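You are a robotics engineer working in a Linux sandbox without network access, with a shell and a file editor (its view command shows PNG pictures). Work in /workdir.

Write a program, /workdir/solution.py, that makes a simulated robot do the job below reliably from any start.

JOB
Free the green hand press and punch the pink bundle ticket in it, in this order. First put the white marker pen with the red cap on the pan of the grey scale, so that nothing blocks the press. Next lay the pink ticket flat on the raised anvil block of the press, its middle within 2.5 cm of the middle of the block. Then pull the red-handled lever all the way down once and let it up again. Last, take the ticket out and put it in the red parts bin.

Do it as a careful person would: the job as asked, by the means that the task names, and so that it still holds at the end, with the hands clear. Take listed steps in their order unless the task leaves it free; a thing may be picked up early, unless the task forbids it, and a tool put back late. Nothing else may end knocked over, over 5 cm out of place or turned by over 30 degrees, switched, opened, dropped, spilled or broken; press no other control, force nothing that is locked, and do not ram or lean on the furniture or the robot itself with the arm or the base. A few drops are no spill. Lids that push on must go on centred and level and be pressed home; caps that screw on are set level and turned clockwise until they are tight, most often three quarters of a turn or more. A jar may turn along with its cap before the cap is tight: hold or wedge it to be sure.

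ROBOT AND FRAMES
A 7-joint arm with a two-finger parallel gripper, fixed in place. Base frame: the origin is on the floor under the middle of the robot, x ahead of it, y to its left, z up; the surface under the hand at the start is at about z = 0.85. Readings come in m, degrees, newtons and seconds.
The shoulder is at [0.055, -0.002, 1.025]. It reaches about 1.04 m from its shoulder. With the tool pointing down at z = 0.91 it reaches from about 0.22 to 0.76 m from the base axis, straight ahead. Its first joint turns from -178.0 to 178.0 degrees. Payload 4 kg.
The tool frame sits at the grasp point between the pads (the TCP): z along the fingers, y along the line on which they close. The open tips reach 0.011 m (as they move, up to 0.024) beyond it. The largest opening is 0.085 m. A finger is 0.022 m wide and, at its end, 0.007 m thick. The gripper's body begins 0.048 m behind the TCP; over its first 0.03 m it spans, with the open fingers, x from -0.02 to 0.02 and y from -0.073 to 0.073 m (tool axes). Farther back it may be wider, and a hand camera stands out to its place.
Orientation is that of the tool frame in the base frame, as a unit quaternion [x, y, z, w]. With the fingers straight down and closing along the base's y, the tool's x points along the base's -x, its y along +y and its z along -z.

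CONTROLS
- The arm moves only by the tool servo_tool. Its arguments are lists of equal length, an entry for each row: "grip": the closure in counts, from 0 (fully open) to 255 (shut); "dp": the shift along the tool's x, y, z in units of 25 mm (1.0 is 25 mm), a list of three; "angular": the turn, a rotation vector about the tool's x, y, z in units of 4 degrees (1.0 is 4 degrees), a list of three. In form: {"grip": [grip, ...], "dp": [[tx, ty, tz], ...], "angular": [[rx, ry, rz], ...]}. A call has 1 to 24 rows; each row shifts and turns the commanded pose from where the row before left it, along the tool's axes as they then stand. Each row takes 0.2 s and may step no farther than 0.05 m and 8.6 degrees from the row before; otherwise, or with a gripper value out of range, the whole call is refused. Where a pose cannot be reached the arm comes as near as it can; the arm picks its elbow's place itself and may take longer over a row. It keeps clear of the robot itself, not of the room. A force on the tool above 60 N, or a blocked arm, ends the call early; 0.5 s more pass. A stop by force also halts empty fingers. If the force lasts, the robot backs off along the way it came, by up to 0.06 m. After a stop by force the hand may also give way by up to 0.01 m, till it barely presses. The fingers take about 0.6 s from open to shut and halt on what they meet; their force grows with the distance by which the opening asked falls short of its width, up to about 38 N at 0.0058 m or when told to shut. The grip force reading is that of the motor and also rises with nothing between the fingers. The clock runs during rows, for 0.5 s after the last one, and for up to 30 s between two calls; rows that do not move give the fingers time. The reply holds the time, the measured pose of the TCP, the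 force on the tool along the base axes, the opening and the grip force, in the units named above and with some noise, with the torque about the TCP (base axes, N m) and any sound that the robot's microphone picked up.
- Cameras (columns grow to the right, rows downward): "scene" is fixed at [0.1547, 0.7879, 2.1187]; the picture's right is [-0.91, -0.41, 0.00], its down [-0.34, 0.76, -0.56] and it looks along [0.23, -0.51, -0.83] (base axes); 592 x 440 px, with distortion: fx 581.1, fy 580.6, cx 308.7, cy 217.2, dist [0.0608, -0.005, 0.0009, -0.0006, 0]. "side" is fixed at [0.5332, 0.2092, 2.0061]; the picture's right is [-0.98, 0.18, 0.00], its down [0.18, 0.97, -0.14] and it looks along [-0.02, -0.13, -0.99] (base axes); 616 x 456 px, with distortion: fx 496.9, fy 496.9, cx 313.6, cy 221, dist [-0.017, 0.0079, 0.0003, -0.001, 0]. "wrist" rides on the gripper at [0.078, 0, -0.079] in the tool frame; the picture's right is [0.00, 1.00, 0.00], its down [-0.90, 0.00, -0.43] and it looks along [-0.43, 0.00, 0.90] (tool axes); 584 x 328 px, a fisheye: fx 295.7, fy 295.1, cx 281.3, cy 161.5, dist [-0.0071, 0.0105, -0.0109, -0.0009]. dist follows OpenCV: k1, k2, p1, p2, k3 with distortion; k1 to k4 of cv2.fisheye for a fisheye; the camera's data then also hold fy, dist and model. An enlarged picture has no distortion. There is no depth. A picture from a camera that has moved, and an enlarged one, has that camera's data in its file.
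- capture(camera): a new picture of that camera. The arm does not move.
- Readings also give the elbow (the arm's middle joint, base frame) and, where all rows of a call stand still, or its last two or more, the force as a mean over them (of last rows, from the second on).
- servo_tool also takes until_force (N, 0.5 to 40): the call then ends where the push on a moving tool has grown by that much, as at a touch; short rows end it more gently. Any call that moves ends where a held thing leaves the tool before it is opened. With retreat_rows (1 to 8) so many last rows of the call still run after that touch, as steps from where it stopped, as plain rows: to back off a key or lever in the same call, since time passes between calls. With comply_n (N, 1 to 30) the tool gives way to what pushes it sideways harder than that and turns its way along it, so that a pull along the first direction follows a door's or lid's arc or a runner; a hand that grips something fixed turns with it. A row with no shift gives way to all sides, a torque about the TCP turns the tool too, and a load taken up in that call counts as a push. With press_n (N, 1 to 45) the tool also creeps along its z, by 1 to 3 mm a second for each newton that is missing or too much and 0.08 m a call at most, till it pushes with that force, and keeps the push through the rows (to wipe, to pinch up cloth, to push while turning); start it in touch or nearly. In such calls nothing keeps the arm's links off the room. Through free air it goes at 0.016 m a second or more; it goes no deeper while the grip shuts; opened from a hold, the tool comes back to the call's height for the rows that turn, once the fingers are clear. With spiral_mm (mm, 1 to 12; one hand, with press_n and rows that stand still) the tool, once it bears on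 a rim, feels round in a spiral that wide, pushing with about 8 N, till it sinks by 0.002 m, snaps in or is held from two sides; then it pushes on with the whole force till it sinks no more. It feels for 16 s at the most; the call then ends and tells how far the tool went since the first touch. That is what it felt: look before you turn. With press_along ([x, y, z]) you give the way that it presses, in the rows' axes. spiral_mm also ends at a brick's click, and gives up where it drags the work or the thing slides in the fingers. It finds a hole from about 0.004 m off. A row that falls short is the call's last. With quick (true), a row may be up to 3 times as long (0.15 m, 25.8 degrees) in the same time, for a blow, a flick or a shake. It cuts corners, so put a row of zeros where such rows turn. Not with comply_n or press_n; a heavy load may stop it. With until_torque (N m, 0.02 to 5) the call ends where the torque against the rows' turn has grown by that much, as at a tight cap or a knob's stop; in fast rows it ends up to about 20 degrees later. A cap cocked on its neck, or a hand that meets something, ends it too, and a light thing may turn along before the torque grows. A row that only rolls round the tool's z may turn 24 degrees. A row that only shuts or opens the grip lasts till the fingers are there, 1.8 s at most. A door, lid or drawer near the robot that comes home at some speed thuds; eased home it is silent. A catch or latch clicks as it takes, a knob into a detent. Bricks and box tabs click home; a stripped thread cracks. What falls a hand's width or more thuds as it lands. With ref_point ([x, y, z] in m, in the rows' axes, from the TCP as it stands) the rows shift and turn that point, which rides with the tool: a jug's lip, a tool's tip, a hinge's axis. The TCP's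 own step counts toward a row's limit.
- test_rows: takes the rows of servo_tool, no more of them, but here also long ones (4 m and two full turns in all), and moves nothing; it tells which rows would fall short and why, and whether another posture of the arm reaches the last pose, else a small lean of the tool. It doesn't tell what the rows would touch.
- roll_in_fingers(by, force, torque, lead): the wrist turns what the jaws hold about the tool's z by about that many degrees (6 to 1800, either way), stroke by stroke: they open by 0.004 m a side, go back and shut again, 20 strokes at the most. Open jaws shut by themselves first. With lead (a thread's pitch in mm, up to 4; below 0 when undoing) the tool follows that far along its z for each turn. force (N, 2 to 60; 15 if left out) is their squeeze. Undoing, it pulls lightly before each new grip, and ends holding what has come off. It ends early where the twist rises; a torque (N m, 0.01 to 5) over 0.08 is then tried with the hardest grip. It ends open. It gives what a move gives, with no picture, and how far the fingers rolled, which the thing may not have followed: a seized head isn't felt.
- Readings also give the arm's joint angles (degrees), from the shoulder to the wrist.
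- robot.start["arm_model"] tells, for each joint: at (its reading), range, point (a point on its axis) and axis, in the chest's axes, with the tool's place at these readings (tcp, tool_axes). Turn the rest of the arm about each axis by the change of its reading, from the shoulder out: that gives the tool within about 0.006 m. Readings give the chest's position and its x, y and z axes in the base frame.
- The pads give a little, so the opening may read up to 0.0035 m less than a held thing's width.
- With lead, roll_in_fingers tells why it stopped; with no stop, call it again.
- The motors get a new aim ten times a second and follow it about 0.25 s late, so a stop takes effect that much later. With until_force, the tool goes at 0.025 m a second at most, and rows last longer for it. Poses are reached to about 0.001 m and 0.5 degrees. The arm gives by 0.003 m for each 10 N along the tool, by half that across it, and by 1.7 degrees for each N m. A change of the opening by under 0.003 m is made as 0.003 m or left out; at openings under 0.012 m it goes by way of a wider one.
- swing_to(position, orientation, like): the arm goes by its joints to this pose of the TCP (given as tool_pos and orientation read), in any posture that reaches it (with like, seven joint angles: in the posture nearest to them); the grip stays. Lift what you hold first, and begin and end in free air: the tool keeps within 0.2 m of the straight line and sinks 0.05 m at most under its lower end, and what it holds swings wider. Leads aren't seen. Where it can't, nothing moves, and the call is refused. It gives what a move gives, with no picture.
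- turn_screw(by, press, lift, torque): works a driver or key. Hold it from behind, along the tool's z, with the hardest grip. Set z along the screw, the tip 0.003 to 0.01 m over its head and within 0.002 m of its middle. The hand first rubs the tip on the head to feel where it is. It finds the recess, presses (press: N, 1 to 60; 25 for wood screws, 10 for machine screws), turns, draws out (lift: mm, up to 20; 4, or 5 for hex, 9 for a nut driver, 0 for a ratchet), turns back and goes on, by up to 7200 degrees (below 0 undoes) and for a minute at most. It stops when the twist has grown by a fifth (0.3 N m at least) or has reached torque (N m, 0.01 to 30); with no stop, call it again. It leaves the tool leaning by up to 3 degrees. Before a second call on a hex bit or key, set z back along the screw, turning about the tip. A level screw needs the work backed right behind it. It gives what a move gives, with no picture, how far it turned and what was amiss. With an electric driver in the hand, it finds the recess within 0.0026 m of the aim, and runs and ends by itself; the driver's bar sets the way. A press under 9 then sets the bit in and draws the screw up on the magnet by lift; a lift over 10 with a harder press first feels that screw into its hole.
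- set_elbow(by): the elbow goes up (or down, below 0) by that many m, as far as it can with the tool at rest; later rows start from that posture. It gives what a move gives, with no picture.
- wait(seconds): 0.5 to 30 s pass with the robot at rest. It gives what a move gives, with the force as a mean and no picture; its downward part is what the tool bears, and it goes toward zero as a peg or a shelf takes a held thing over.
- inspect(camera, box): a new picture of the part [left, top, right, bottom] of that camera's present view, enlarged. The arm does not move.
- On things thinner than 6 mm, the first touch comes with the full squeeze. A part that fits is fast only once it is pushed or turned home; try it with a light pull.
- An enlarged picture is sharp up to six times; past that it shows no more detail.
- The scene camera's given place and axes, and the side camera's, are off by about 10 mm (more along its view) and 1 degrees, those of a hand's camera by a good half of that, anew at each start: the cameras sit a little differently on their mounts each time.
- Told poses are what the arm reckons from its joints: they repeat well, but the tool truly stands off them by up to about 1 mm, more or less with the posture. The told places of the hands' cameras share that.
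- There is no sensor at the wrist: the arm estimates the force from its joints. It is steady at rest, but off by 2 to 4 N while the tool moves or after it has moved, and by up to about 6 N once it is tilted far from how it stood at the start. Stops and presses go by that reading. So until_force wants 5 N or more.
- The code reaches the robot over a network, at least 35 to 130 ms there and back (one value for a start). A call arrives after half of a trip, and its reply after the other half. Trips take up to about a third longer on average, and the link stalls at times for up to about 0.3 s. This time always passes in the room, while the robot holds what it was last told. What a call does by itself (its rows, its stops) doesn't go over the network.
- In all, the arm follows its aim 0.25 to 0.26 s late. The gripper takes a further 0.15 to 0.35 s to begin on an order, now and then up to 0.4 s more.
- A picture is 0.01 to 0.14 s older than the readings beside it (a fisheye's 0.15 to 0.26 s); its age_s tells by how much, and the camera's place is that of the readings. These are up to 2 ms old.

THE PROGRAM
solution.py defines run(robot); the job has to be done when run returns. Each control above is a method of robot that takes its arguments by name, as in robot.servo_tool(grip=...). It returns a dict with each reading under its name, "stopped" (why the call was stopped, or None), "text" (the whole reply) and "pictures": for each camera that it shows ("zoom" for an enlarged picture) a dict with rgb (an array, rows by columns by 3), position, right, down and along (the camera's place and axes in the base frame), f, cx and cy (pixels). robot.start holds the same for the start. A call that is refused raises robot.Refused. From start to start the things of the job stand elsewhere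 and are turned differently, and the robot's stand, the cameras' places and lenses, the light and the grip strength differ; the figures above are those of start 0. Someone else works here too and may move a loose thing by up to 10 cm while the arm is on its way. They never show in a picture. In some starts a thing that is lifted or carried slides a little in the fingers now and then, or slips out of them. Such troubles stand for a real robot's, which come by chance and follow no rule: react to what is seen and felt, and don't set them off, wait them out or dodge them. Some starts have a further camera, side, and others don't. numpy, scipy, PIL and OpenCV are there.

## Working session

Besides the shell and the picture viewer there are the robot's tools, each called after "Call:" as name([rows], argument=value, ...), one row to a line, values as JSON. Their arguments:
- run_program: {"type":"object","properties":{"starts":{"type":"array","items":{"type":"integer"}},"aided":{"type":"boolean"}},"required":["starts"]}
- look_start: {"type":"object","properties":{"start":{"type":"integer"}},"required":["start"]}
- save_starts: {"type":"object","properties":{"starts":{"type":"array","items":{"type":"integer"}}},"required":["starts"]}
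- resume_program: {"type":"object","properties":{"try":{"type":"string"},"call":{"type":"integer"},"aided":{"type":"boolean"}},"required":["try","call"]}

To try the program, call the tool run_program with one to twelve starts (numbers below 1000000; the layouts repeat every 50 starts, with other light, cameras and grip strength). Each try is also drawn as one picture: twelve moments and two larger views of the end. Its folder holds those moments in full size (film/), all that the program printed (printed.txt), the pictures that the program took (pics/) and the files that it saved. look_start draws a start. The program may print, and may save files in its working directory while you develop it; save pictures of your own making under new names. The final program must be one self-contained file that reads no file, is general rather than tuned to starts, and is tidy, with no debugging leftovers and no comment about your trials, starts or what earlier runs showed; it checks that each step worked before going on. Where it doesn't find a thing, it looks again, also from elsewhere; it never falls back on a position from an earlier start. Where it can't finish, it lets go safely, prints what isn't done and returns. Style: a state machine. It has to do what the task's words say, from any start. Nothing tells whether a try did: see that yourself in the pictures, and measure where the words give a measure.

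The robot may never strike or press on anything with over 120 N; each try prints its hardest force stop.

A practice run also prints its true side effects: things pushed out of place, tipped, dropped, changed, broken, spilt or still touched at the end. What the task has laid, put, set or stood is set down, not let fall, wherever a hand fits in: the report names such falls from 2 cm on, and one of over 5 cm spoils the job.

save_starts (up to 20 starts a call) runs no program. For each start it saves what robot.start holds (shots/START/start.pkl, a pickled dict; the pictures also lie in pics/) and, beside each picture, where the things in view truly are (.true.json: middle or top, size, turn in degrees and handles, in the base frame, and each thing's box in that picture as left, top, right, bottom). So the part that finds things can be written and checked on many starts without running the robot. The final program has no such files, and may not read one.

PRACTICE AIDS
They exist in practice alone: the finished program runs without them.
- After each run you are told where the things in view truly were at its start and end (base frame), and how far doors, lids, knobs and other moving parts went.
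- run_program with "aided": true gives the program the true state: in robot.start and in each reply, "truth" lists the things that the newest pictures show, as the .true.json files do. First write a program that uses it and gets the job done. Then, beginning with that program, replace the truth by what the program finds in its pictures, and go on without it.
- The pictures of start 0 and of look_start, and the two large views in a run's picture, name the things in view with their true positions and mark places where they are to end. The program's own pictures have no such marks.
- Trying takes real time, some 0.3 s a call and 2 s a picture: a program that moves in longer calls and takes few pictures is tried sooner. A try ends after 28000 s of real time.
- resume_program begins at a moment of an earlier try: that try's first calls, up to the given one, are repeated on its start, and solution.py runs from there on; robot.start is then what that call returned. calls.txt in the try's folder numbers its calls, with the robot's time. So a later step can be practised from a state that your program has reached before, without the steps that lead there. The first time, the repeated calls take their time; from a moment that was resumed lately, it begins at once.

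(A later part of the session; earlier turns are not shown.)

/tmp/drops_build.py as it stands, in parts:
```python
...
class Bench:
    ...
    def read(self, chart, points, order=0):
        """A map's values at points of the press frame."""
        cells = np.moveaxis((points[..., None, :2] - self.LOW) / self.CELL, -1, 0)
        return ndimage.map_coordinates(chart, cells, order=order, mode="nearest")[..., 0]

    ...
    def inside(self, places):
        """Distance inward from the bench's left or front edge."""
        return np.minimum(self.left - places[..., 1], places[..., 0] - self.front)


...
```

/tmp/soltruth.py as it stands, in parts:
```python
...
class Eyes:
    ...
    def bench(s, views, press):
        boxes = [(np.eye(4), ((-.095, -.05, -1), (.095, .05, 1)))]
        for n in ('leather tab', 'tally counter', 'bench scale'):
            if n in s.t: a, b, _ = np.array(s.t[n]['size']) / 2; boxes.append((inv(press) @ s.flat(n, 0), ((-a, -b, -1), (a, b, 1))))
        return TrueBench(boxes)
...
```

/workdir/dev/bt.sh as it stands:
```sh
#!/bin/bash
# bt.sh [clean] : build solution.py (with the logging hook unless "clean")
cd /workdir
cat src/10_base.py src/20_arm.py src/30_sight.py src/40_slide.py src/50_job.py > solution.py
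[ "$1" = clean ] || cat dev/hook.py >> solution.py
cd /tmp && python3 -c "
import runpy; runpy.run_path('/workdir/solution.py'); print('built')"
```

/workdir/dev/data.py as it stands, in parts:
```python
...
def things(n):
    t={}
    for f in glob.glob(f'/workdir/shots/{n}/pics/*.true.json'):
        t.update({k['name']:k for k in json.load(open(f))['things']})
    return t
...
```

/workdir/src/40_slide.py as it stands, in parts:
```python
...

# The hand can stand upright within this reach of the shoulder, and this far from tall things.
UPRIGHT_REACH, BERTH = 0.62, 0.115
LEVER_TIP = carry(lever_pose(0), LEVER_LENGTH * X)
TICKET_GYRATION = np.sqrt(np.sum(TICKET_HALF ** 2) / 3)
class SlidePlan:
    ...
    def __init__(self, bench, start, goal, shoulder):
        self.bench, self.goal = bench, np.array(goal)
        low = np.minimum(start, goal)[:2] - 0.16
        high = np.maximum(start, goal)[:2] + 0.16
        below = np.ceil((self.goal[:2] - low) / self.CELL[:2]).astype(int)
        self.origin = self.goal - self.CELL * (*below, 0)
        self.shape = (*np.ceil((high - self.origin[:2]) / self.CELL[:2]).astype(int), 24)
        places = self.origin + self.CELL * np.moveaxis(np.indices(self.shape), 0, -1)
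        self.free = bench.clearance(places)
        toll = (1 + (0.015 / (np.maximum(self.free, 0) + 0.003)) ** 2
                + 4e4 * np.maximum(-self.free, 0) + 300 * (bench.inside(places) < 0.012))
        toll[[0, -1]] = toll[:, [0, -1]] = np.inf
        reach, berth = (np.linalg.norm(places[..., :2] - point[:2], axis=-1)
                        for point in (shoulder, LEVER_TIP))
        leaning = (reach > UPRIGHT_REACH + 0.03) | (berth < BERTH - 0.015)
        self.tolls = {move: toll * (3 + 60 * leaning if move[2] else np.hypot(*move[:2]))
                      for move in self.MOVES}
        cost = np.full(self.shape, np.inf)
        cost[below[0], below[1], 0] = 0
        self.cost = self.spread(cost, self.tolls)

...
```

```bash
cd /workdir && grep 'touch\|   drag\|begin' runs/030_start5/log.txt | awk 'NR<24 || NR%40<2' | cut -c1-120; echo; grep 'touch\|   drag\|begin' runs/030_start0/log.txt | tail -50 | head -30| cut -c1-120
```

```text
   begin 12 11 of 18 q [ 63  33   5  61  15  97 138] cpu 0.7
   begin 19 11 of 18 q [ 24   4   4 101  -4  55 -92] cpu 0.7
   begin 21 7 of 18 q [ 24 -22 -24 131  26  42 -97] cpu 0.1
   begin 24 3 of 104 q [ -4  27  -2  55  18  80 -43] cpu 0.2
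   begin 31 22 of 72 q [ 26  13 -10 107  -4  34 141] cpu 0.4
   touch 34 False left 1.1 F [-2.6  1.3  0.7]
   begin 40 0 of 4 q [13 30  0 87 16 89 28] cpu 0.4
   touch 43 True left 16.5 F [-0.6  0.1  1.1]
   begin 50 29 of 104 q [ 67   8   4  99  23  58 -25] cpu 0.4
   begin 54 0 of 2 q [ 43  29 -10  93  12  57 123] cpu 0.1
   touch 58 True left 9.3 F [-3.2  1.   1. ]
   drag 62 [-147.6   21.1    0.1] -> [-175.    99.5    0. ]
   begin 68 0 of 6 q [  98   52   -6   95 -105  -88  -58] cpu 0.3
   begin 75 0 of 1 q [ 87  47   0 117 -90 -75 -74] cpu 0.1
   begin 87 10 of 27 q [ 44  10   3 103   0  44 108] cpu 0.3
   begin 93 0 of 2 q [-24  34 -21 104 -77  86 -22] cpu 0.4
   begin 107 10 of 27 q [ 37  10  -4 102   2  43 106] cpu 0.4
   begin 112 2 of 6 q [ 80  39  -4 115  92  75 117] cpu 0.3
   begin 123 7 of 216 q [ 60   0   3  92  25  96 -54] cpu 1.0
   begin 128 4 of 104 q [ 14   2   5 105   4  48 -10] cpu 0.2
   begin 131 0 of 2 q [ -5  36 -24  84  24  67  79] cpu 0.1
   touch 135 True left 9.6 F [-1.8  1.5  1. ]
   drag 139 [  15.8 -291.2  -75.8] -> [  85.  -290.5  -75. ]
   touch 207 True left 9.7 F [-2.2  0.1  1.5]
   drag 211 [  96.8 -282.9  -58.8] -> [  95.  -275.5  -37.5]
   touch 367 True left 9.5 F [-2.4  1.9  1.4]
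   drag 371 [  99.4 -282.4  -43.9] -> [ 100.  -275.5  -22.5]
   touch 532 True left 9.0 F [-2.1  1.5  1.6]
   drag 536 [ 105.8 -270.3  -19.6] -> [ 110.  -220.5    0. ]
   touch 696 True left 9.5 F [-3.5 -0.1  2.3]
   drag 700 [116.7 -95.  -28.7] -> [115.  -95.5 -52.5]
   touch 860 True left 9.2 F [-2.4  0.1  2.5]
   drag 864 [116.5 -87.5 -39.7] -> [115.  -95.5 -60. ]
   touch 1023 True left 8.9 F [-3.3  0.1  1.1]
   drag 1027 [112.4 -89.  -48.1] -> [110.  -95.5 -60. ]
   touch 1188 True left 8.9 F [-2.9  1.4  1.1]
   drag 1192 [ 98.  -97.3 -62.9] -> [  95.  -100.5  -75. ]
   touch 1348 True left 8.6 F [-2.5  0.9  2.5]
   drag 1352 [ 92.9 -93.2 -71.2] -> [  90.  -100.5  -90. ]
   touch 1515 True left 8.9 F [-2.8  0.7  2. ]
   drag 1519 [-116.5  -95.8   59.4] -> [-155.   -65.5   52.5]
   touch 1675 True left 8.7 F [-2.3  0.6  2.7]
   drag 1679 [-204.1  -14.1   33.3] -> [-200.   -10.5   15. ]

   drag 347 [  78.  -115.7   65.2] -> [  75.  -113.5   75. ]
   touch 351 True left 9.4 F [ 0.  -1.2  0.7]
   drag 355 [  74.4 -116.3   68.8] -> [  70.  -103.5   82.5]
   touch 359 True left 9.1 F [ 0.  -1.5  2.5]
   drag 363 [  73.7 -106.3   79.2] -> [ 55.  -98.5  90. ]
   touch 367 True left 8.2 F [-0.8 -0.9  2.3]
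   drag 371 [  57.9 -101.6   90.6] -> [ 10.  -98.5  90. ]
   touch 375 True left 7.9 F [ 0.8 -1.3  2.5]
   drag 379 [ 13.4 -99.4  90.3] -> [-35.  -98.5  90. ]
   touch 383 True left 8.3 F [-0.8 -0.2  2.7]
   drag 387 [-32.3 -98.2  90.3] -> [-60.  -98.5  90. ]
   touch 391 True left 9.3 F [-0.2 -1.2  2.6]
   drag 395 [-60.1 -98.2  90.4] -> [ -70.  -113.5   82.5]
   touch 399 True left 9.1 F [-0.7 -0.8  3.2]
   drag 403 [ -67.2 -110.8   83.7] -> [ -70.  -113.5   67.5]
   touch 407 True left 9.4 F [0.3 0.2 1.9]
   drag 411 [ -66.3 -110.6   82.4] -> [ -70.  -113.5   67.5]
   touch 415 True left 9.4 F [ 0.6 -1.9  2.3]
   drag 419 [ -67.7 -109.7   82.4] -> [ -70.  -113.5   67.5]
   touch 423 True left 9.3 F [-0.8 -1.7  2.4]
   drag 427 [ -67.7 -110.6   81. ] -> [ -70.  -113.5   67.5]
   touch 431 True left 9.4 F [ 0.  -0.3  2.6]
   drag 435 [ -68.3 -109.6   79.7] -> [ -70.  -113.5   67.5]
   touch 439 True left 9.3 F [ 0.3 -1.4  2.7]
   drag 443 [ -68.7 -109.1   79.3] -> [ -70.  -113.5   67.5]
   touch 447 True left 9.2 F [-0.6 -0.7  2.4]
   drag 451 [ -69.1 -109.1   78.8] -> [ -80.  -113.5   60. ]
   touch 455 True left 9.1 F [-0.5 -1.9  1.5]
   drag 459 [ -73.2 -108.    77.5] -> [ -80.  -103.5   67.5]
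   touch 463 True left 9.5 F [-0.8 -0.7  1.4]
```

```bash
cd /workdir && python3 - <<'EOF'
p='src/40_slide.py'; s=open(p).read()
old=s[s.index("        toll = (1 + (0.015"):s.index("        leaning = (reach >")]
new='''        reach, berth = (np.linalg.norm(places[..., :2] - point[:2], axis=-1)
                        for point in (shoulder, LEVER_TIP))
        toll = (1 + (0.015 / (np.maximum(self.free, 0) + 0.003)) ** 2
                + 4e4 * np.maximum(-self.free, 0)
                + 300 * ((bench.inside(places) < 0.012) | (reach > LEANING_REACH)))
        toll[[0, -1]] = toll[:, [0, -1]] = np.inf
'''
s=s.replace(old,new)
s=s.replace('''# The hand can stand upright within this reach of the shoulder, and this far from tall things.
UPRIGHT_REACH, BERTH = 0.62, 0.115
''','''# How far from the shoulder the hand reaches the bench, and how far from tall things it fits upright.
UPRIGHT_REACH, LEANING_REACH, BERTH = 0.62, 0.75, 0.115
''')
open(p,'w').write(s)
EOF
sed -n 1,40p src/40_slide.py; dev/bt.sh clean; python3 dev/lint.py; dev/bt.sh
```

```text
# ---------------------------------------------------------------- sliding the ticket

# How far from the shoulder the hand reaches the bench, and how far from tall things it fits upright.
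UPRIGHT_REACH, LEANING_REACH, BERTH = 0.62, 0.75, 0.115
LEVER_TIP = carry(lever_pose(0), LEVER_LENGTH * X)
TICKET_GYRATION = np.sqrt(np.sum(TICKET_HALF ** 2) / 3)


class SlidePlan:
    """Ways to slide the ticket round obstacles; a place is (x, y, yaw) in the press frame."""

    CELL = np.array([0.005, 0.005, 7.5])
    MOVES = [(x, y, 0) for x in (-1, 0, 1) for y in (-1, 0, 1) if x or y] + [(0, 0, -1), (0, 0, 1)]

    def __init__(self, bench, start, goal, shoulder):
        self.bench, self.goal = bench, np.array(goal)
        low = np.minimum(start, goal)[:2] - 0.16
        high = np.maximum(start, goal)[:2] + 0.16
        below = np.ceil((self.goal[:2] - low) / self.CELL[:2]).astype(int)
        self.origin = self.goal - self.CELL * (*below, 0)
        self.shape = (*np.ceil((high - self.origin[:2]) / self.CELL[:2]).astype(int), 24)
        places = self.origin + self.CELL * np.moveaxis(np.indices(self.shape), 0, -1)
        self.free = bench.clearance(places)
        reach, berth = (np.linalg.norm(places[..., :2] - point[:2], axis=-1)
                        for point in (shoulder, LEVER_TIP))
        toll = (1 + (0.015 / (np.maximum(self.free, 0) + 0.003)) ** 2
                + 4e4 * np.maximum(-self.free, 0)
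                + 300 * ((bench.inside(places) < 0.012) | (reach > LEANING_REACH)))
        toll[[0, -1]] = toll[:, [0, -1]] = np.inf
        leaning = (reach > UPRIGHT_REACH + 0.03) | (berth < BERTH - 0.015)
        self.tolls = {move: toll * (3 + 60 * leaning if move[2] else np.hypot(*move[:2]))
                      for move in self.MOVES}
        cost = np.full(self.shape, np.inf)
        cost[below[0], below[1], 0] = 0
        self.cost = self.spread(cost, self.tolls)

    @staticmethod
    def spread(cost, tolls):
        """Lowers the cost of each place to that of its cheapest way on."""
        before = None
built
long 883 101 # How far from the shoulder the hand reaches the bench, and 
unused run
1681 lines
built
```

Call:
run_program(starts=[68,69,70,71,72,73,74,75,76,77,78,79])

```text
start 68: the program ran to its end; ended at 275 s after 142 calls; force stops 0; side effects: none; picture: runs/034_start68/film.png
truly, at the start (base frame, m): marker pen middle [0.523, 0.329, 0.907], turned 1.0 degrees; bench scale pan top [0.394, -0.03, 0.868], turned -90.0 degrees; bundle ticket middle [0.243, 0.4, 0.851], turned 90.0 degrees; snap press anvil top [0.541, 0.33, 0.89], turned -90.0 degrees; snap press lever middle [0.532, 0.33, 1.046], turned to -55.0 degrees (shut -55.0, open 0.0); packed bin middle [0.613, -0.08, 0.912], turned 90.0 degrees; bench scale middle [0.376, -0.03, 0.859], turned -90.0 degrees; bench scale tare button middle [0.29, -0.085, 0.869], slid to -0.0 (shut 0.0, open 0.002); zero key middle [0.562, 0.106, 0.897], slid to -0.0 (shut 0.0, open 0.005); leather tab middle [0.376, 0.17, 0.852], turned -90.0 degrees; count key middle [0.562, 0.149, 0.897], slid to -0.0 (shut 0.0, open 0.005); tally counter middle [0.556, 0.13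, 0.871], turned -90.0 degrees; poly bag middle [0.349, -0.29, 0.85], its own corners [[0.276, -0.24, 0.85], [0.276, -0.34, 0.851], [0.416, -0.34, 0.85], [0.416, -0.24, 0.85]], 100% lying open; sealer arm middle [0.556, -0.336, 0.985], turned to -16.0 degrees (shut -16.0, open 0.0); top left drawer unit drawer middle [0.463, 0.099, 0.729], slid to 0.0 (shut 0.0, open 0.475)
truly, at the end (base frame, m): marker pen middle [0.391, -0.027, 0.877], turned -45.0 degrees; bench scale pan top [0.394, -0.03, 0.868], turned -90.0 degrees; bundle ticket middle [0.616, -0.053, 0.855], turned 177.0 degrees; snap press anvil top [0.541, 0.33, 0.89], turned -90.0 degrees; snap press lever middle [0.532, 0.33, 1.046], turned to -55.0 degrees (shut -55.0, open 0.0); packed bin middle [0.613, -0.08, 0.913], turned 90.0 degrees; bench scale middle [0.376, -0.03, 0.859], turned -90.0 degrees; bench scale tare button middle [0.29, -0.085, 0.869], slid to -0.0 (shut 0.0, open 0.002); zero key middle [0.562, 0.106, 0.897], slid to -0.0 (shut 0.0, open 0.005); leather tab middle [0.376, 0.17, 0.852], turned -90.0 degrees; count key middle [0.562, 0.149, 0.897], slid to -0.0 (shut 0.0, open 0.005); tally counter middle [0.556, 0.13, 0.871], turned -90.0 degrees; poly bag middle [0.349, -0.29, 0.85], its own corners [[0.276, -0.24, 0.85], [0.276, -0.34, 0.851], [0.416, -0.34, 0.85], [0.416, -0.24, 0.85]], 100% lying open; sealer arm middle [0.556, -0.336, 0.985], turned to -16.0 degrees (shut -16.0, open 0.0); top left drawer unit drawer middle [0.463, 0.099, 0.729], slid to 0.0 (shut 0.0, open 0.475)
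truly, parts that move: snap press lever turns from -55 (shut) to 0 (open) degrees: -55 at the start, -55 to -0 on the way, -55 at the end; bench scale tare button slides from 0 (shut) to 2 (open) mm: -0 at the start, -0 to -0 on the way, -0 at the end; zero key slides from 0 (shut) to 5 (open) mm: -0 at the start, -0 to -0 on the way, -0 at the end; count key slides from 0 (shut) to 5 (open) mm: -0 at the start, -0 to -0 on the way, -0 at the end; sealer arm turns from -16 (shut) to 0 (open) degrees: -16 at the start, -16 to -16 on the way, -16 at the end; top left drawer unit drawer slides from 0 (shut) to 475 (open) mm: 0 at the start, 0 to 0 on the way, 0 at the end; second left drawer unit drawer slides from 0 (shut) to 475 (open) mm: 0 at the start, 0 to 0 on the way, 0 at the end

start 69: the program ran to its end; ended at 300 s after 184 calls; force stops 0; side effects: none; picture: runs/034_start69/film.png
truly, at the start (base frame, m): marker pen middle [0.523, 0.479, 0.907], turned 1.0 degrees; bench scale pan top [0.394, 0.12, 0.868], turned -90.0 degrees; bundle ticket middle [0.431, 0.355, 0.851], turned 90.0 degrees; snap press anvil top [0.541, 0.48, 0.89], turned -90.0 degrees; snap press lever middle [0.532, 0.48, 1.046], turned to -55.0 degrees (shut -55.0, open 0.0); packed bin middle [0.736, -0.099, 0.912], turned -172.0 degrees; bench scale tare button middle [0.29, 0.065, 0.869], slid to -0.0 (shut 0.0, open 0.002); bench scale middle [0.376, 0.12, 0.859], turned -90.0 degrees; sealer arm middle [0.556, -0.186, 0.985], turned to -16.0 degrees (shut -16.0, open 0.0); poly bag middle [0.349, -0.14, 0.85], its own corners [[0.276, -0.09, 0.85], [0.276, -0.19, 0.851], [0.416, -0.19, 0.85], [0.416, -0.09, 0.85]], 100% lying open; bag sealer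 middle [0.556, -0.22, 0.9], turned -90.0 degrees; zero key middle [0.562, 0.256, 0.897], slid to -0.0 (shut 0.0, open 0.005); poly bag middle [0.349, -0.265, 0.85], its own corners [[0.276, -0.215, 0.85], [0.276, -0.315, 0.851], [0.416, -0.315, 0.85], [0.416, -0.215, 0.85]], 100% lying open; tally counter middle [0.556, 0.28, 0.871], turned -90.0 degrees; count key middle [0.562, 0.299, 0.897], slid to -0.0 (shut 0.0, open 0.005); leather tab middle [0.376, 0.32, 0.852], turned -90.0 degrees
truly, at the end (base frame, m): 
truly, parts that move: snap press lever turns from -55 (shut) to 0 (open) degrees: -55 at the start, -55 to 0 on the way, -55 at the end; bench scale tare button slides from 0 (shut) to 2 (open) mm: -0 at the start, -0 to -0 on the way, -0 at the end; sealer arm turns from -16 (shut) to 0 (open) degrees: -16 at the start, -16 to -16 on the way, -16 at the end; zero key slides from 0 (shut) to 5 (open) mm: -0 at the start, -0 to -0 on the way, -0 at the end; count key slides from 0 (shut) to 5 (open) mm: -0 at the start, -0 to -0 on the way, -0 at the end
BIN_TICKET: what the hand held slipped out of the fingers

start 70: the program ran to its end; ended at 433 s after 240 calls; force stops 0; side effects: none; picture: runs/034_start70/film.png
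truly, at the start (base frame, m): marker pen middle [0.523, 0.329, 0.907], turned 1.0 degrees; bench scale pan top [0.394, -0.03, 0.868], turned -90.0 degrees; bundle ticket middle [0.447, 0.216, 0.851], turned 90.0 degrees; snap press anvil top [0.541, 0.33, 0.89], turned -90.0 degrees; snap press lever middle [0.532, 0.33, 1.046], turned to -55.0 degrees (shut -55.0, open 0.0); packed bin middle [0.613, -0.08, 0.912], turned 90.0 degrees; bench scale middle [0.376, -0.03, 0.859], turned -90.0 degrees; bench scale tare button middle [0.29, -0.085, 0.869], slid to -0.0 (shut 0.0, open 0.002); zero key middle [0.562, 0.106, 0.897], slid to -0.0 (shut 0.0, open 0.005); leather tab middle [0.376, 0.17, 0.852], turned -90.0 degrees; count key middle [0.562, 0.149, 0.897], slid to -0.0 (shut 0.0, open 0.005); tally counter middle [0.556, 0.13, 0.871], turned -90.0 degrees; poly bag middle [0.349, -0.29, 0.85], its own corners [[0.276, -0.24, 0.85], [0.276, -0.34, 0.851], [0.416, -0.34, 0.85], [0.416, -0.24, 0.85]], 100% lying open; sealer arm middle [0.556, -0.336, 0.985], turned to -16.0 degrees (shut -16.0, open 0.0); bag sealer middle [0.556, -0.37, 0.9], turned -90.0 degrees
truly, at the end (base frame, m): marker pen middle [0.392, -0.027, 0.877], turned -45.0 degrees; bench scale pan top [0.394, -0.03, 0.868], turned -90.0 degrees; bundle ticket middle [0.614, -0.053, 0.855], turned 178.0 degrees; snap press anvil top [0.541, 0.33, 0.89], turned -90.0 degrees; snap press lever middle [0.532, 0.33, 1.046], turned to -55.0 degrees (shut -55.0, open 0.0); packed bin middle [0.612, -0.08, 0.913], turned 90.0 degrees; bench scale middle [0.376, -0.03, 0.859], turned -90.0 degrees; bench scale tare button middle [0.29, -0.085, 0.869], slid to -0.0 (shut 0.0, open 0.002);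 zero key middle [0.562, 0.106, 0.897], slid to -0.0 (shut 0.0, open 0.005); leather tab middle [0.376, 0.17, 0.852], turned -90.0 degrees; count key middle [0.562, 0.149, 0.897], slid to -0.0 (shut 0.0, open 0.005); tally counter middle [0.556, 0.13, 0.871], turned -90.0 degrees; poly bag middle [0.349, -0.29, 0.85], its own corners [[0.276, -0.24, 0.85], [0.276, -0.34, 0.851], [0.416, -0.34, 0.85], [0.416, -0.24, 0.85]], 100% lying open; sealer arm middle [0.556, -0.336, 0.985], turned to -16.0 degrees (shut -16.0, open 0.0)
truly, parts that move: snap press lever turns from -55 (shut) to 0 (open) degrees: -55 at the start, -55 to 0 on the way, -55 at the end; bench scale tare button slides from 0 (shut) to 2 (open) mm: -0 at the start, -0 to -0 on the way, -0 at the end; zero key slides from 0 (shut) to 5 (open) mm: -0 at the start, -0 to -0 on the way, -0 at the end; count key slides from 0 (shut) to 5 (open) mm: -0 at the start, -0 to -0 on the way, -0 at the end; sealer arm turns from -16 (shut) to 0 (open) degrees: -16 at the start, -16 to -16 on the way, -16 at the end
PINCH_TICKET: the fingers did not get the ticket

start 71: the program ran to its end; ended at 274 s after 135 calls; force stops 0; side effects: none; picture: runs/034_start71/film.png
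truly, at the start (base frame, m): marker pen middle [0.573, 0.329, 0.907], turned 1.0 degrees; bench scale pan top [0.444, -0.03, 0.868], turned -90.0 degrees; bundle ticket middle [0.39, 0.314, 0.851], turned 90.0 degrees; snap press anvil top [0.591, 0.33, 0.89], turned -90.0 degrees; snap press lever middle [0.582, 0.33, 1.046], turned to -55.0 degrees (shut -55.0, open 0.0); packed bin middle [0.709, -0.113, 0.912], turned 93.0 degrees; bench scale tare button middle [0.34, -0.085, 0.869], slid to -0.0 (shut 0.0, open 0.002); bench scale middle [0.426, -0.03, 0.859], turned -90.0 degrees; leather tab middle [0.426, 0.17, 0.852], turned -90.0 degrees; zero key middle [0.612, 0.106, 0.897], slid to -0.0 (shut 0.0, open 0.005); poly bag middle [0.399, -0.29, 0.85], its own corners [[0.326, -0.24, 0.85], [0.326, -0.34, 0.851], [0.466, -0.34, 0.85], [0.466, -0.24, 0.85]], 100% lying open; count key middle [0.612, 0.149, 0.897], slid to -0.0 (shut 0.0, open 0.005); tally counter middle [0.606, 0.13, 0.871], turned -90.0 degrees; sealer arm middle [0.606, -0.336, 0.985], turned to -16.0 degrees (shut -16.0, open 0.0)
truly, at the end (base frame, m): marker pen middle [0.444, -0.026, 0.877], turned -135.0 degrees; bench scale pan top [0.444, -0.03, 0.868], turned -90.0 degrees; bundle ticket middle [0.711, -0.136, 0.855], turned -171.0 degrees; snap press anvil top [0.591, 0.33, 0.89], turned -90.0 degrees; snap press lever middle [0.582, 0.33, 1.046], turned to -55.0 degrees (shut -55.0, open 0.0); packed bin middle [0.709, -0.113, 0.913], turned 94.0 degrees; bench scale middle [0.426, -0.03, 0.859], turned -90.0 degrees; bench scale tare button middle [0.34, -0.085, 0.869], slid to -0.0 (shut 0.0, open 0.002); zero key middle [0.612, 0.106, 0.897], slid to -0.0 (shut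 0.0, open 0.005); leather tab middle [0.426, 0.17, 0.852], turned -90.0 degrees; count key middle [0.612, 0.149, 0.897], slid to -0.0 (shut 0.0, open 0.005); tally counter middle [0.606, 0.13, 0.871], turned -90.0 degrees; poly bag middle [0.399, -0.29, 0.85], its own corners [[0.326, -0.24, 0.85], [0.326, -0.34, 0.851], [0.466, -0.34, 0.85], [0.466, -0.24, 0.85]], 100% lying open; sealer arm middle [0.606, -0.336, 0.985], turned to -16.0 degrees (shut -16.0, open 0.0)
truly, parts that move: snap press lever turns from -55 (shut) to 0 (open) degrees: -55 at the start, -55 to 0 on the way, -55 at the end; bench scale tare button slides from 0 (shut) to 2 (open) mm: -0 at the start, -0 to -0 on the way, -0 at the end; zero key slides from 0 (shut) to 5 (open) mm: -0 at the start, -0 to -0 on the way, -0 at the end; count key slides from 0 (shut) to 5 (open) mm: -0 at the start, -0 to -0 on the way, -0 at the end; sealer arm turns from -16 (shut) to 0 (open) degrees: -16 at the start, -16 to -16 on the way, -16 at the end

start 72: the program ran to its end; ended at 355 s after 201 calls; force stops 0; side effects: ticket on the floor; ticket was dropped, not set down; bundle ticket was let fall 77 cm into its place; picture: runs/034_start72/film.png
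truly, at the start (base frame, m): marker pen middle [0.573, 0.379, 0.907], turned 1.0 degrees; bench scale pan top [0.444, 0.02, 0.868], turned -90.0 degrees; bundle ticket middle [0.428, 0.366, 0.851], turned 90.0 degrees; snap press anvil top [0.591, 0.38, 0.89], turned -90.0 degrees; snap press lever middle [0.582, 0.38, 1.046], turned to -55.0 degrees (shut -55.0, open 0.0); packed bin middle [0.763, -0.118, 0.912], turned -1.0 degrees; bench scale tare button middle [0.34, -0.035, 0.869], slid to -0.0 (shut 0.0, open 0.002); bench scale middle [0.426, 0.02, 0.859], turned -90.0 degrees; poly bag middle [0.399, -0.24, 0.85], its own corners [[0.326, -0.19, 0.85], [0.326, -0.29, 0.851], [0.466, -0.29, 0.85], [0.466, -0.19, 0.85]], 100% lying open; sealer arm middle [0.606, -0.286, 0.985], turned to -16.0 degrees (shut -16.0, open 0.0); leather tab middle [0.426, 0.22, 0.852], turned -90.0 degrees; zero key middle [0.612, 0.156, 0.897], slid to -0.0 (shut 0.0, open 0.005); count key middle [0.612, 0.199, 0.897], slid to -0.0 (shut 0.0, open 0.005); tally counter middle [0.606, 0.18, 0.871], turned -90.0 degrees; poly bag middle [0.399, -0.365, 0.85], its own corners [[0.326, -0.315, 0.85], [0.326, -0.415, 0.851], [0.466, -0.415, 0.85], [0.466, -0.315, 0.85]], 100% lying open; bag sealer middle [0.606, -0.32, 0.9], turned -90.0 degrees
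truly, at the end (base frame, m): marker pen middle [0.447, 0.022, 0.877], turned -135.0 degrees; bench scale pan top [0.444, 0.02, 0.868], turned -90.0 degrees; bundle ticket middle [0.389, 0.516, 0.001], turned -90.0 degrees; snap press anvil top [0.591, 0.38, 0.89], turned -90.0 degrees; snap press lever middle [0.582, 0.38, 1.046], turned to -55.0 degrees (shut -55.0, open 0.0); packed bin middle [0.763, -0.118, 0.912], turned -1.0 degrees; sealer arm middle [0.606, -0.286, 0.985], turned to -16.0 degrees (shut -16.0, open 0.0); bag sealer middle [0.606, -0.32, 0.9], turned -90.0 degrees; poly bag middle [0.399, -0.24, 0.85], its own corners [[0.326, -0.19, 0.85], [0.326, -0.29, 0.851], [0.466, -0.29, 0.85], [0.466, -0.19, 0.85]], 100% lying open; poly bag middle [0.399, -0.365, 0.85], its own corners [[0.326, -0.315, 0.85], [0.326, -0.415, 0.851], [0.466, -0.415, 0.85], [0.466, -0.315, 0.85]], 100% lying open; bench scale tare button middle [0.34, -0.035, 0.869], slid to -0.0 (shut 0.0, open 0.002); bench scale middle [0.426, 0.02, 0.859], turned -90.0 degrees; rubber stamp middle [0.526, -0.6, 0.889], turned -90.0 degrees; bag sealer cord middle [0.798, -0.45, 0.878]; ink pad middle [0.666, -0.58, 0.858], turned -90.0 degrees; bag sealer plug middle [0.888, -0.46, 1.01], turned -90.0 degrees
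truly, parts that move: snap press lever turns from -55 (shut) to 0 (open) degrees: -55 at the start, -55 to -55 on the way, -55 at the end; bench scale tare button slides from 0 (shut) to 2 (open) mm: -0 at the start, -0 to -0 on the way, -0 at the end; sealer arm turns from -16 (shut) to 0 (open) degrees: -16 at the start, -16 to -16 on the way, -16 at the end; zero key slides from 0 (shut) to 5 (open) mm: -0 at the start, -0 to -0 on the way, -0 at the end; count key slides from 0 (shut) to 5 (open) mm: -0 at the start, -0 to -0 on the way, -0 at the end
FIND_TICKET: the ticket is nowhere to be seen
FIND_TICKET: the ticket is nowhere to be seen
FIND_TICKET: the ticket is nowhere to be seen
FIND_TICKET: the ticket is nowhere to be seen
FIND_TICKET: the ticket is nowhere to be seen
Not done: the ticket is not punched
Not done: the ticket is not in the bin

start 73: the program ran to its end; ended at 259 s after 137 calls; force stops 0; side effects: none; picture: runs/034_start73/film.png
truly, at the start (base frame, m): marker pen middle [0.429, -0.473, 0.907], turned -89.0 degrees; bench scale pan top [0.07, -0.344, 0.868], turned 180.0 degrees; bundle ticket middle [0.351, -0.256, 0.851], turned 0.0 degrees; snap press anvil top [0.43, -0.491, 0.89], turned 180.0 degrees; snap press lever middle [0.43, -0.482, 1.046], turned to -55.0 degrees (shut -55.0, open 0.0); packed bin middle [0.039, -0.55, 0.912], turned -94.0 degrees; leather tab middle [0.27, -0.326, 0.852], turned -180.0 degrees
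truly, at the end (base frame, m): marker pen middle [0.074, -0.341, 0.877], turned -136.0 degrees; bench scale pan top [0.07, -0.344, 0.868], turned 180.0 degrees; bundle ticket middle [0.038, -0.577, 0.855], turned 179.0 degrees; snap press anvil top [0.43, -0.491, 0.89], turned 180.0 degrees; snap press lever middle [0.43, -0.482, 1.046], turned to -55.0 degrees (shut -55.0, open 0.0); packed bin middle [0.039, -0.551, 0.913], turned -93.0 degrees; bench scale middle [0.07, -0.326, 0.859], turned 180.0 degrees; bench scale tare button middle [0.015, -0.24, 0.869], slid to -0.0 (shut 0.0, open 0.002); zero key middle [0.206, -0.512, 0.897], slid to -0.0 (shut 0.0, open 0.005); leather tab middle [0.27, -0.326, 0.852], turned -180.0 degrees; count key middle [0.249, -0.512, 0.897], slid to -0.0 (shut 0.0, open 0.005); tally counter middle [0.23, -0.506, 0.871], turned 180.0 degrees; poly bag middle [-0.19, -0.299, 0.85], its own corners [[-0.14, -0.226, 0.85], [-0.24, -0.226, 0.851], [-0.24, -0.366, 0.85], [-0.14, -0.366, 0.85]], 100% lying open; sealer arm middle [-0.236, -0.506, 0.985], turned to -16.0 degrees (shut -16.0, open 0.0)
truly, parts that move: snap press lever turns from -55 (shut) to 0 (open) degrees: -55 at the start, -55 to 0 on the way, -55 at the end; count key slides from 0 (shut) to 5 (open) mm: -0 at the start, -0 to -0 on the way, -0 at the end; zero key slides from 0 (shut) to 5 (open) mm: -0 at the start, -0 to -0 on the way, -0 at the end; bench scale tare button slides from 0 (shut) to 2 (open) mm: -0 at the start, -0 to -0 on the way, -0 at the end; sealer arm turns from -16 (shut) to 0 (open) degrees: -16 at the start, -16 to -16 on the way, -16 at the end

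start 74: the program ran to its end; ended at 252 s after 131 calls; force stops 0; side effects: none; picture: runs/034_start74/film.png
truly, at the start (base frame, m): marker pen middle [0.573, 0.329, 0.907], turned 1.0 degrees; bench scale pan top [0.444, -0.03, 0.868], turned -90.0 degrees; bundle ticket middle [0.416, 0.379, 0.851], turned 90.0 degrees; snap press anvil top [0.591, 0.33, 0.89], turned -90.0 degrees; snap press lever middle [0.582, 0.33, 1.046], turned to -55.0 degrees (shut -55.0, open 0.0); packed bin middle [0.663, -0.08, 0.912], turned 90.0 degrees; bench scale tare button middle [0.34, -0.085, 0.869], slid to -0.0 (shut 0.0, open 0.002); bench scale middle [0.426, -0.03, 0.859], turned -90.0 degrees; leather tab middle [0.426, 0.17, 0.852], turned -90.0 degrees; zero key middle [0.612, 0.106, 0.897], slid to -0.0 (shut 0.0, open 0.005); poly bag middle [0.399, -0.29, 0.85], its own corners [[0.326, -0.24, 0.85], [0.326, -0.34, 0.851], [0.466, -0.34, 0.85], [0.466, -0.24, 0.85]], 100% lying open; count key middle [0.612, 0.149, 0.897], slid to -0.0 (shut 0.0, open 0.005); tally counter middle [0.606, 0.13, 0.871], turned -90.0 degrees; sealer arm middle [0.606, -0.336, 0.985], turned to -16.0 degrees (shut -16.0, open 0.0)
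truly, at the end (base frame, m): 
truly, parts that move: snap press lever turns from -55 (shut) to 0 (open) degrees: -55 at the start, -55 to 0 on the way, -55 at the end; bench scale tare button slides from 0 (shut) to 2 (open) mm: -0 at the start, -0 to -0 on the way, -0 at the end; zero key slides from 0 (shut) to 5 (open) mm: -0 at the start, -0 to -0 on the way, -0 at the end; count key slides from 0 (shut) to 5 (open) mm: -0 at the start, -0 to -0 on the way, -0 at the end; sealer arm turns from -16 (shut) to 0 (open) degrees: -16 at the start, -16 to -16 on the way, -16 at the end

start 75: the program ran to its end; ended at 290 s after 147 calls; force stops 0; side effects: none; picture: runs/034_start75/film.png
truly, at the start (base frame, m): marker pen middle [0.523, 0.429, 0.907], turned 1.0 degrees; bench scale pan top [0.394, 0.07, 0.868], turned -90.0 degrees; bundle ticket middle [0.321, 0.316, 0.851], turned 90.0 degrees; snap press anvil top [0.541, 0.43, 0.89], turned -90.0 degrees; snap press lever middle [0.532, 0.43, 1.046], turned to -55.0 degrees (shut -55.0, open 0.0); packed bin middle [0.676, -0.003, 0.912], turned 92.0 degrees; bench scale tare button middle [0.29, 0.015, 0.869], slid to -0.0 (shut 0.0, open 0.002); bench scale middle [0.376, 0.07, 0.859], turned -90.0 degrees; sealer arm middle [0.556, -0.236, 0.985], turned to -16.0 degrees (shut -16.0, open 0.0); poly bag middle [0.349, -0.19, 0.85], its own corners [[0.276, -0.14, 0.85], [0.276, -0.24, 0.851], [0.416, -0.24, 0.85], [0.416, -0.14, 0.85]], 100% lying open; zero key middle [0.562, 0.206, 0.897], slid to -0.0 (shut 0.0, open 0.005); leather tab middle [0.376, 0.27, 0.852], turned -90.0 degrees; count key middle [0.562, 0.249, 0.897], slid to -0.0 (shut 0.0, open 0.005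); tally counter middle [0.556, 0.23, 0.871], turned -90.0 degrees; bag sealer middle [0.556, -0.27, 0.9], turned -90.0 degrees; poly bag middle [0.349, -0.315, 0.85], its own corners [[0.276, -0.265, 0.85], [0.276, -0.365, 0.851], [0.416, -0.365, 0.85], [0.416, -0.265, 0.85]], 100% lying open
truly, at the end (base frame, m): marker pen middle [0.393, 0.071, 0.878], turned -135.0 degrees; bench scale pan top [0.394, 0.07, 0.868], turned -90.0 degrees; bundle ticket middle [0.677, -0.026, 0.855], turned -176.0 degrees; snap press anvil top [0.541, 0.43, 0.89], turned -90.0 degrees; snap press lever middle [0.532, 0.43, 1.046], turned to -55.0 degrees (shut -55.0, open 0.0); packed bin middle [0.676, -0.003, 0.913], turned 92.0 degrees; bench scale middle [0.376, 0.07, 0.859], turned -90.0 degrees; bench scale tare button middle [0.29, 0.015, 0.869], slid to -0.0 (shut 0.0, open 0.002); zero key middle [0.562, 0.206, 0.897], slid to -0.0 (shut 0.0, open 0.005); leather tab middle [0.376, 0.27, 0.852], turned -90.0 degrees; count key middle [0.562, 0.249, 0.897], slid to -0.0 (shut 0.0, open 0.005); tally counter middle [0.556, 0.23, 0.871], turned -90.0 degrees; poly bag middle [0.349, -0.19, 0.85], its own corners [[0.276, -0.14, 0.85], [0.276, -0.24, 0.851], [0.416, -0.24, 0.85], [0.416, -0.14, 0.85]], 100% lying open; sealer arm middle [0.556, -0.236, 0.985], turned to -16.0 degrees (shut -16.0, open 0.0)
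truly, parts that move: snap press lever turns from -55 (shut) to 0 (open) degrees: -55 at the start, -55 to 0 on the way, -55 at the end; bench scale tare button slides from 0 (shut) to 2 (open) mm: -0 at the start, -0 to -0 on the way, -0 at the end; sealer arm turns from -16 (shut) to 0 (open) degrees: -16 at the start, -16 to -16 on the way, -16 at the end; zero key slides from 0 (shut) to 5 (open) mm: -0 at the start, -0 to -0 on the way, -0 at the end; count key slides from 0 (shut) to 5 (open) mm: -0 at the start, -0 to -0 on the way, -0 at the end

start 76: the program ran to its end; ended at 260 s after 136 calls; force stops 0; side effects: none; picture: runs/034_start76/film.png
truly, at the start (base frame, m): marker pen middle [0.523, 0.379, 0.907], turned 1.0 degrees; bench scale pan top [0.394, 0.02, 0.868], turned -90.0 degrees; bundle ticket middle [0.35, 0.448, 0.851], turned 90.0 degrees; snap press anvil top [0.541, 0.38, 0.89], turned -90.0 degrees; snap press lever middle [0.532, 0.38, 1.046], turned to -55.0 degrees (shut -55.0, open 0.0); packed bin middle [0.732, -0.089, 0.912], turned 90.0 degrees; bench scale middle [0.376, 0.02, 0.859], turned -90.0 degrees; bench scale tare button middle [0.29, -0.035, 0.869], slid to -0.0 (shut 0.0, open 0.002); zero key middle [0.562, 0.156, 0.897], slid to -0.0 (shut 0.0, open 0.005); sealer arm middle [0.556, -0.286, 0.985], turned to -16.0 degrees (shut -16.0, open 0.0); poly bag middle [0.349, -0.24, 0.85], its own corners [[0.276, -0.19, 0.85], [0.276, -0.29, 0.851], [0.416, -0.29, 0.85], [0.416, -0.19, 0.85]], 100% lying open; leather tab middle [0.376, 0.22, 0.852], turned -90.0 degrees; count key middle [0.562, 0.199, 0.897], slid to -0.0 (shut 0.0, open 0.005); tally counter middle [0.556,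 0.18, 0.871], turned -90.0 degrees; bag sealer middle [0.556, -0.32, 0.9], turned -90.0 degrees; poly bag middle [0.349, -0.365, 0.85], its own corners [[0.276, -0.315, 0.85], [0.276, -0.415, 0.851], [0.416, -0.415, 0.85], [0.416, -0.315, 0.85]], 100% lying open
truly, at the end (base frame, m): 
truly, parts that move: snap press lever turns from -55 (shut) to 0 (open) degrees: -55 at the start, -55 to 0 on the way, -55 at the end; bench scale tare button slides from 0 (shut) to 2 (open) mm: -0 at the start, -0 to -0 on the way, -0 at the end; zero key slides from 0 (shut) to 5 (open) mm: -0 at the start, -0 to -0 on the way, -0 at the end; sealer arm turns from -16 (shut) to 0 (open) degrees: -16 at the start, -16 to -16 on the way, -16 at the end; count key slides from 0 (shut) to 5 (open) mm: -0 at the start, -0 to -0 on the way, -0 at the end; second left drawer unit drawer slides from 0 (shut) to 475 (open) mm: 0 at the start, 0 to 0 on the way, 0 at the end
BIN_TICKET: what the hand held slipped out of the fingers

start 77: the program ran to its end; ended at 363 s after 206 calls; force stops 0; side effects: none; picture: runs/034_start77/film.png
truly, at the start (base frame, m): marker pen middle [0.709, -0.102, 0.907], turned -44.0 degrees; bench scale pan top [0.363, -0.264, 0.868], turned -135.0 degrees; bundle ticket middle [0.417, -0.059, 0.851], turned 45.0 degrees; snap press anvil top [0.722, -0.114, 0.89], turned -135.0 degrees; snap press lever middle [0.716, -0.108, 1.046], turned to -55.0 degrees (shut -55.0, open 0.0); packed bin middle [0.482, -0.455, 0.912], turned 45.0 degrees; leather tab middle [0.492, -0.11, 0.852], turned -135.0 degrees; count key middle [0.609, -0.257, 0.897], slid to -0.0 (shut 0.0, open 0.005); tally counter middle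 [0.591, -0.266, 0.871], turned -135.0 degrees; zero key middle [0.578, -0.287, 0.897], slid to -0.0 (shut 0.0, open 0.005)
truly, at the end (base frame, m): 
truly, parts that move: snap press lever turns from -55 (shut) to 0 (open) degrees: -55 at the start, -55 to 0 on the way, -55 at the end; count key slides from 0 (shut) to 5 (open) mm: -0 at the start, -0 to -0 on the way, -0 at the end; zero key slides from 0 (shut) to 5 (open) mm: -0 at the start, -0 to -0 on the way, -0 at the end; bench scale tare button slides from 0 (shut) to 2 (open) mm: -0 at the start, -0 to -0 on the way, -0 at the end; sealer arm turns from -16 (shut) to 0 (open) degrees: -16 at the start, -16 to -16 on the way, -16 at the end; second left drawer unit drawer slides from 0 (shut) to 475 (open) mm: 0 at the start, 0 to 0 on the way, 0 at the end; top left drawer unit drawer slides from 0 (shut) to 475 (open) mm: 0 at the start, 0 to 0 on the way, 0 at the end
PINCH_TICKET: the ticket is no longer in the fingers

start 78: the program ran to its end; ended at 322 s after 182 calls; force stops 0; side effects: none; picture: runs/034_start78/film.png
truly, at the start (base frame, m): marker pen middle [0.523, 0.429, 0.907], turned 1.0 degrees; bench scale pan top [0.394, 0.07, 0.868], turned -90.0 degrees; bundle ticket middle [0.451, 0.251, 0.851], turned 90.0 degrees; snap press anvil top [0.541, 0.43, 0.89], turned -90.0 degrees; snap press lever middle [0.532, 0.43, 1.046], turned to -55.0 degrees (shut -55.0, open 0.0); packed bin middle [0.747, -0.119, 0.912], turned -4.0 degrees; bench scale tare button middle [0.29, 0.015, 0.869], slid to -0.0 (shut 0.0, open 0.002); bench scale middle [0.376, 0.07, 0.859], turned -90.0 degrees; sealer arm middle [0.556, -0.236, 0.985], turned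 to -16.0 degrees (shut -16.0, open 0.0); poly bag middle [0.349, -0.19, 0.85], its own corners [[0.276, -0.14, 0.85], [0.276, -0.24, 0.851], [0.416, -0.24, 0.85], [0.416, -0.14, 0.85]], 100% lying open; zero key middle [0.562, 0.206, 0.897], slid to -0.0 (shut 0.0, open 0.005); leather tab middle [0.376, 0.27, 0.852], turned -90.0 degrees; count key middle [0.562, 0.249, 0.897], slid to -0.0 (shut 0.0, open 0.005); tally counter middle [0.556, 0.23, 0.871], turned -90.0 degrees; bag sealer middle [0.556, -0.27, 0.9], turned -90.0 degrees; poly bag middle [0.349, -0.315, 0.85], its own corners [[0.276, -0.265, 0.85], [0.276, -0.365, 0.851], [0.416, -0.365, 0.85], [0.416, -0.265, 0.85]], 100% lying open
truly, at the end (base frame, m): 
truly, parts that move: snap press lever turns from -55 (shut) to 0 (open) degrees: -55 at the start, -55 to 0 on the way, -55 at the end; bench scale tare button slides from 0 (shut) to 2 (open) mm: -0 at the start, -0 to -0 on the way, -0 at the end; sealer arm turns from -16 (shut) to 0 (open) degrees: -16 at the start, -16 to -16 on the way, -16 at the end; zero key slides from 0 (shut) to 5 (open) mm: -0 at the start, -0 to -0 on the way, -0 at the end; count key slides from 0 (shut) to 5 (open) mm: -0 at the start, -0 to -0 on the way, -0 at the end

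start 79: the program ran to its end; ended at 291 s after 152 calls; force stops 0; side effects: none; picture: runs/034_start79/film.png
truly, at the start (base frame, m): marker pen middle [0.523, 0.479, 0.907], turned 1.0 degrees; bench scale pan top [0.394, 0.12, 0.868], turned -90.0 degrees; bundle ticket middle [0.306, 0.285, 0.851], turned 90.0 degrees; snap press anvil top [0.541, 0.48, 0.89], turned -90.0 degrees; snap press lever middle [0.532, 0.48, 1.046], turned to -55.0 degrees (shut -55.0, open 0.0); packed bin middle [0.613, 0.07, 0.912], turned 90.0 degrees; bench scale tare button middle [0.29, 0.065, 0.869], slid to -0.0 (shut 0.0, open 0.002); bench scale middle [0.376, 0.12, 0.859], turned -90.0 degrees; sealer arm middle [0.556, -0.186, 0.985], turned to -16.0 degrees (shut -16.0, open 0.0); poly bag middle [0.349, -0.14, 0.85], its own corners [[0.276, -0.09, 0.85], [0.276, -0.19, 0.851], [0.416, -0.19, 0.85], [0.416, -0.09, 0.85]], 100% lying open; zero key middle [0.562, 0.256, 0.897], slid to -0.0 (shut 0.0, open 0.005); bag sealer middle [0.556, -0.22, 0.9], turned -90.0 degrees; poly bag middle [0.349, -0.265, 0.85], its own corners [[0.276, -0.215, 0.85], [0.276, -0.315, 0.851], [0.416, -0.315, 0.85], [0.416, -0.215, 0.85]], 100% lying open; leather tab middle [0.376, 0.32, 0.852], turned -90.0 degrees; count key middle [0.562, 0.299, 0.897], slid to -0.0 (shut 0.0, open 0.005); tally counter middle [0.556, 0.28, 0.871], turned -90.0 degrees
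truly, at the end (base frame, m): marker pen middle [0.392, 0.119, 0.877], turned -45.0 degrees; bench scale pan top [0.394, 0.12, 0.868], turned -90.0 degrees; bundle ticket middle [0.611, 0.099, 0.855], turned 180.0 degrees; snap press anvil top [0.541, 0.48, 0.89], turned -90.0 degrees; snap press lever middle [0.532, 0.48, 1.046], turned to -55.0 degrees (shut -55.0, open 0.0); packed bin middle [0.613, 0.07, 0.913], turned 90.0 degrees; bench scale middle [0.376, 0.12, 0.859], turned -90.0 degrees; bench scale tare button middle [0.29, 0.065, 0.869], slid to -0.0 (shut 0.0, open 0.002); zero key middle [0.562, 0.256, 0.897], slid to -0.0 (shut 0.0, open 0.005); leather tab middle [0.376, 0.32, 0.852], turned -90.0 degrees; count key middle [0.562, 0.299, 0.897], slid to -0.0 (shut 0.0, open 0.005); tally counter middle [0.556, 0.28, 0.871], turned -90.0 degrees; poly bag middle [0.349, -0.14, 0.85], its own corners [[0.276, -0.09, 0.85], [0.276, -0.19, 0.851], [0.416, -0.19, 0.85], [0.416, -0.09, 0.85]], 100% lying open; sealer arm middle [0.556, -0.186, 0.985], turned to -16.0 degrees (shut -16.0, open 0.0); top left drawer unit drawer middle [0.463, 0.249, 0.729], slid to 0.0 (shut 0.0, open 0.475)
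truly, parts that move: snap press lever turns from -55 (shut) to 0 (open) degrees: -55 at the start, -55 to 0 on the way, -55 at the end; bench scale tare button slides from 0 (shut) to 2 (open) mm: -0 at the start, -0 to -0 on the way, -0 at the end; sealer arm turns from -16 (shut) to 0 (open) degrees: -16 at the start, -16 to -16 on the way, -16 at the end; zero key slides from 0 (shut) to 5 (open) mm: -0 at the start, -0 to -0 on the way, -0 at the end; count key slides from 0 (shut) to 5 (open) mm: -0 at the start, -0 to -0 on the way, -0 at the end; top left drawer unit drawer slides from 0 (shut) to 475 (open) mm: 0 at the start, 0 to 0 on the way, 0 at the end; second left drawer unit drawer slides from 0 (shut) to 475 (open) mm: 0 at the start, 0 to 0 on the way, 0 at the end
```

```bash
cd /workdir && awk '/STATE find_ticket/{f=1} f' runs/034_start72/log.txt | head -50 | cut -c1-200; ls runs/034_start72/pics | grep png | tr '\n' ' '
```

```text
STATE find_ticket call 45 t 92.2
  pic 47 #56 scene t 94.7 
   find ticket shown 1.0 matched 0.933 at [-156  -25   -2] yaw 1 tilt 0 cpu 0.3
   begin 49 5 of 104 q [ 39   7  -3 100  -1  48   3] cpu 0.4
  pic 50 #60 wrist t 99.4 
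   find ticket shown 1.0 matched 1.0 at [-162  -15   -2] yaw 0 tilt 1 cpu 0.1
   fit ticket shown 1.0 matched 1.0 at [-162  -15    1] yaw 0 tilt 0
STATE slide_ticket call 50 t 99.4
   plan cpu 0.3
   begin 53 0 of 2 q [ 41  33  -7  84   6  61 130] cpu 0.1
  pic 54 #65 wrist t 108.8 
   fit ticket shown 1.0 matched 1.0 at [-164  -13    1] yaw 0 tilt 0
   touch 57 True left 6.0 F [-1.5  2.4  0.9]
   sound 60 heard: thud
   drag 61 [-164.2  -13.1    0.1] -> [-175.   101.5    0. ]
  pic 62 #74 wrist t 120.3 
   fit ticket shown 0.49 matched 0.0 at [-115  101    1] yaw 45 tilt 0
STATE find_ticket call 62 t 120.3
   begin 64 80 of 104 q [ 59  33  -7  58   8  87 115] cpu 0.2
  pic 65 #78 wrist t 124.2 
   find ticket NONE cpu 0.5
  pic 66 #80 scene t 124.2 
   find ticket NONE cpu 1.6
  pic 67 #82 side t 124.2 
   find ticket NONE cpu 1.6
   begin 68 6 of 104 q [ 26  13   2  92 -26  67  75] cpu 0.2
  pic 69 #85 wrist t 131.2 
   find ticket NONE cpu 0.5
  pic 70 #87 scene t 131.2 
   find ticket NONE cpu 1.7
  pic 71 #89 side t 131.2 
   find ticket NONE cpu 1.6
   begin 72 6 of 104 q [-20  14   0  90 -24  85 114] cpu 0.2
  pic 73 #92 wrist t 138.3 
   find ticket NONE cpu 0.5
  pic 74 #94 scene t 138.3 
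   find ticket NONE cpu 1.7
  pic 75 #96 side t 138.3 
   find ticket NONE cpu 1.7
   begin 77 5 of 104 q [-20  35   0  41 -23  92  62] cpu 0.2
  pic 78 #100 wrist t 146.8 
   find ticket NONE cpu 0.5
  pic 79 #102 scene t 146.8 
   find ticket NONE cpu 1.6
  pic 80 #104 side t 146.8 
   find ticket NONE cpu 1.6
   begin 81 5 of 104 q [  8  32   0  62 -16  65  40] cpu 0.2
  pic 82 #107 wrist t 153.2 
   find ticket NONE cpu 0.6
  pic 83 #109 scene t 153.2 
000_scene.png 000_side.png 000_wrist.png 002_scene.png 014_wrist.png 024_wrist.png 028_wrist.png 034_wrist.png 042_wrist.png 053_wrist.png 060_wrist.png 062_scene.png 065_wrist.png 071_wrist.png 080_wrist.png 084_wrist.png 085_scene.png 086_side.png 088_wrist.png 089_scene.png 090_side.png 092_wrist.png 093_scene.png 094_side.png 098_wrist.png 099_scene.png 100_side.png 102_wrist.png 103_scene.png 104_side.png 108_wrist.png 115_wrist.png 116_scene.png 117_side.png 119_wrist.png 120_scene.png 121_side.png 123_wrist.png 124_scene.png 125_side.png 128_wrist.png 129_scene.png 130_side.png 132_wrist.png 133_scene.png 134_side.png 137_wrist.png 144_wrist.png 145_scene.png 146_side.png 148_wrist.png 149_scene.png 150_side.png 153_wrist.png 154_scene.png 155_side.png 158_wrist.png 159_scene.png 160_side.png 162_wrist.png 163_scene.png 164_side.png 167_wrist.png 174_wrist.png 175_scene.png 176_side.png 178_wrist.png 179_scene.png 180_side.png 182_wrist.png 183_scene.png 184_side.png 187_wrist.png 188_scene.png 189_side.png 191_wrist.png 192_scene.png 193_side.png 195_wrist.png 202_wrist.png 203_scene.png 204_side.png 207_wrist.png 208_scene.png 209_side.png 211_wrist.png 212_scene.png 213_side.png 216_wrist.png 217_scene.png 218_side.png 220_wrist.png 221_scene.png 222_side.png 225_wrist.png 
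```

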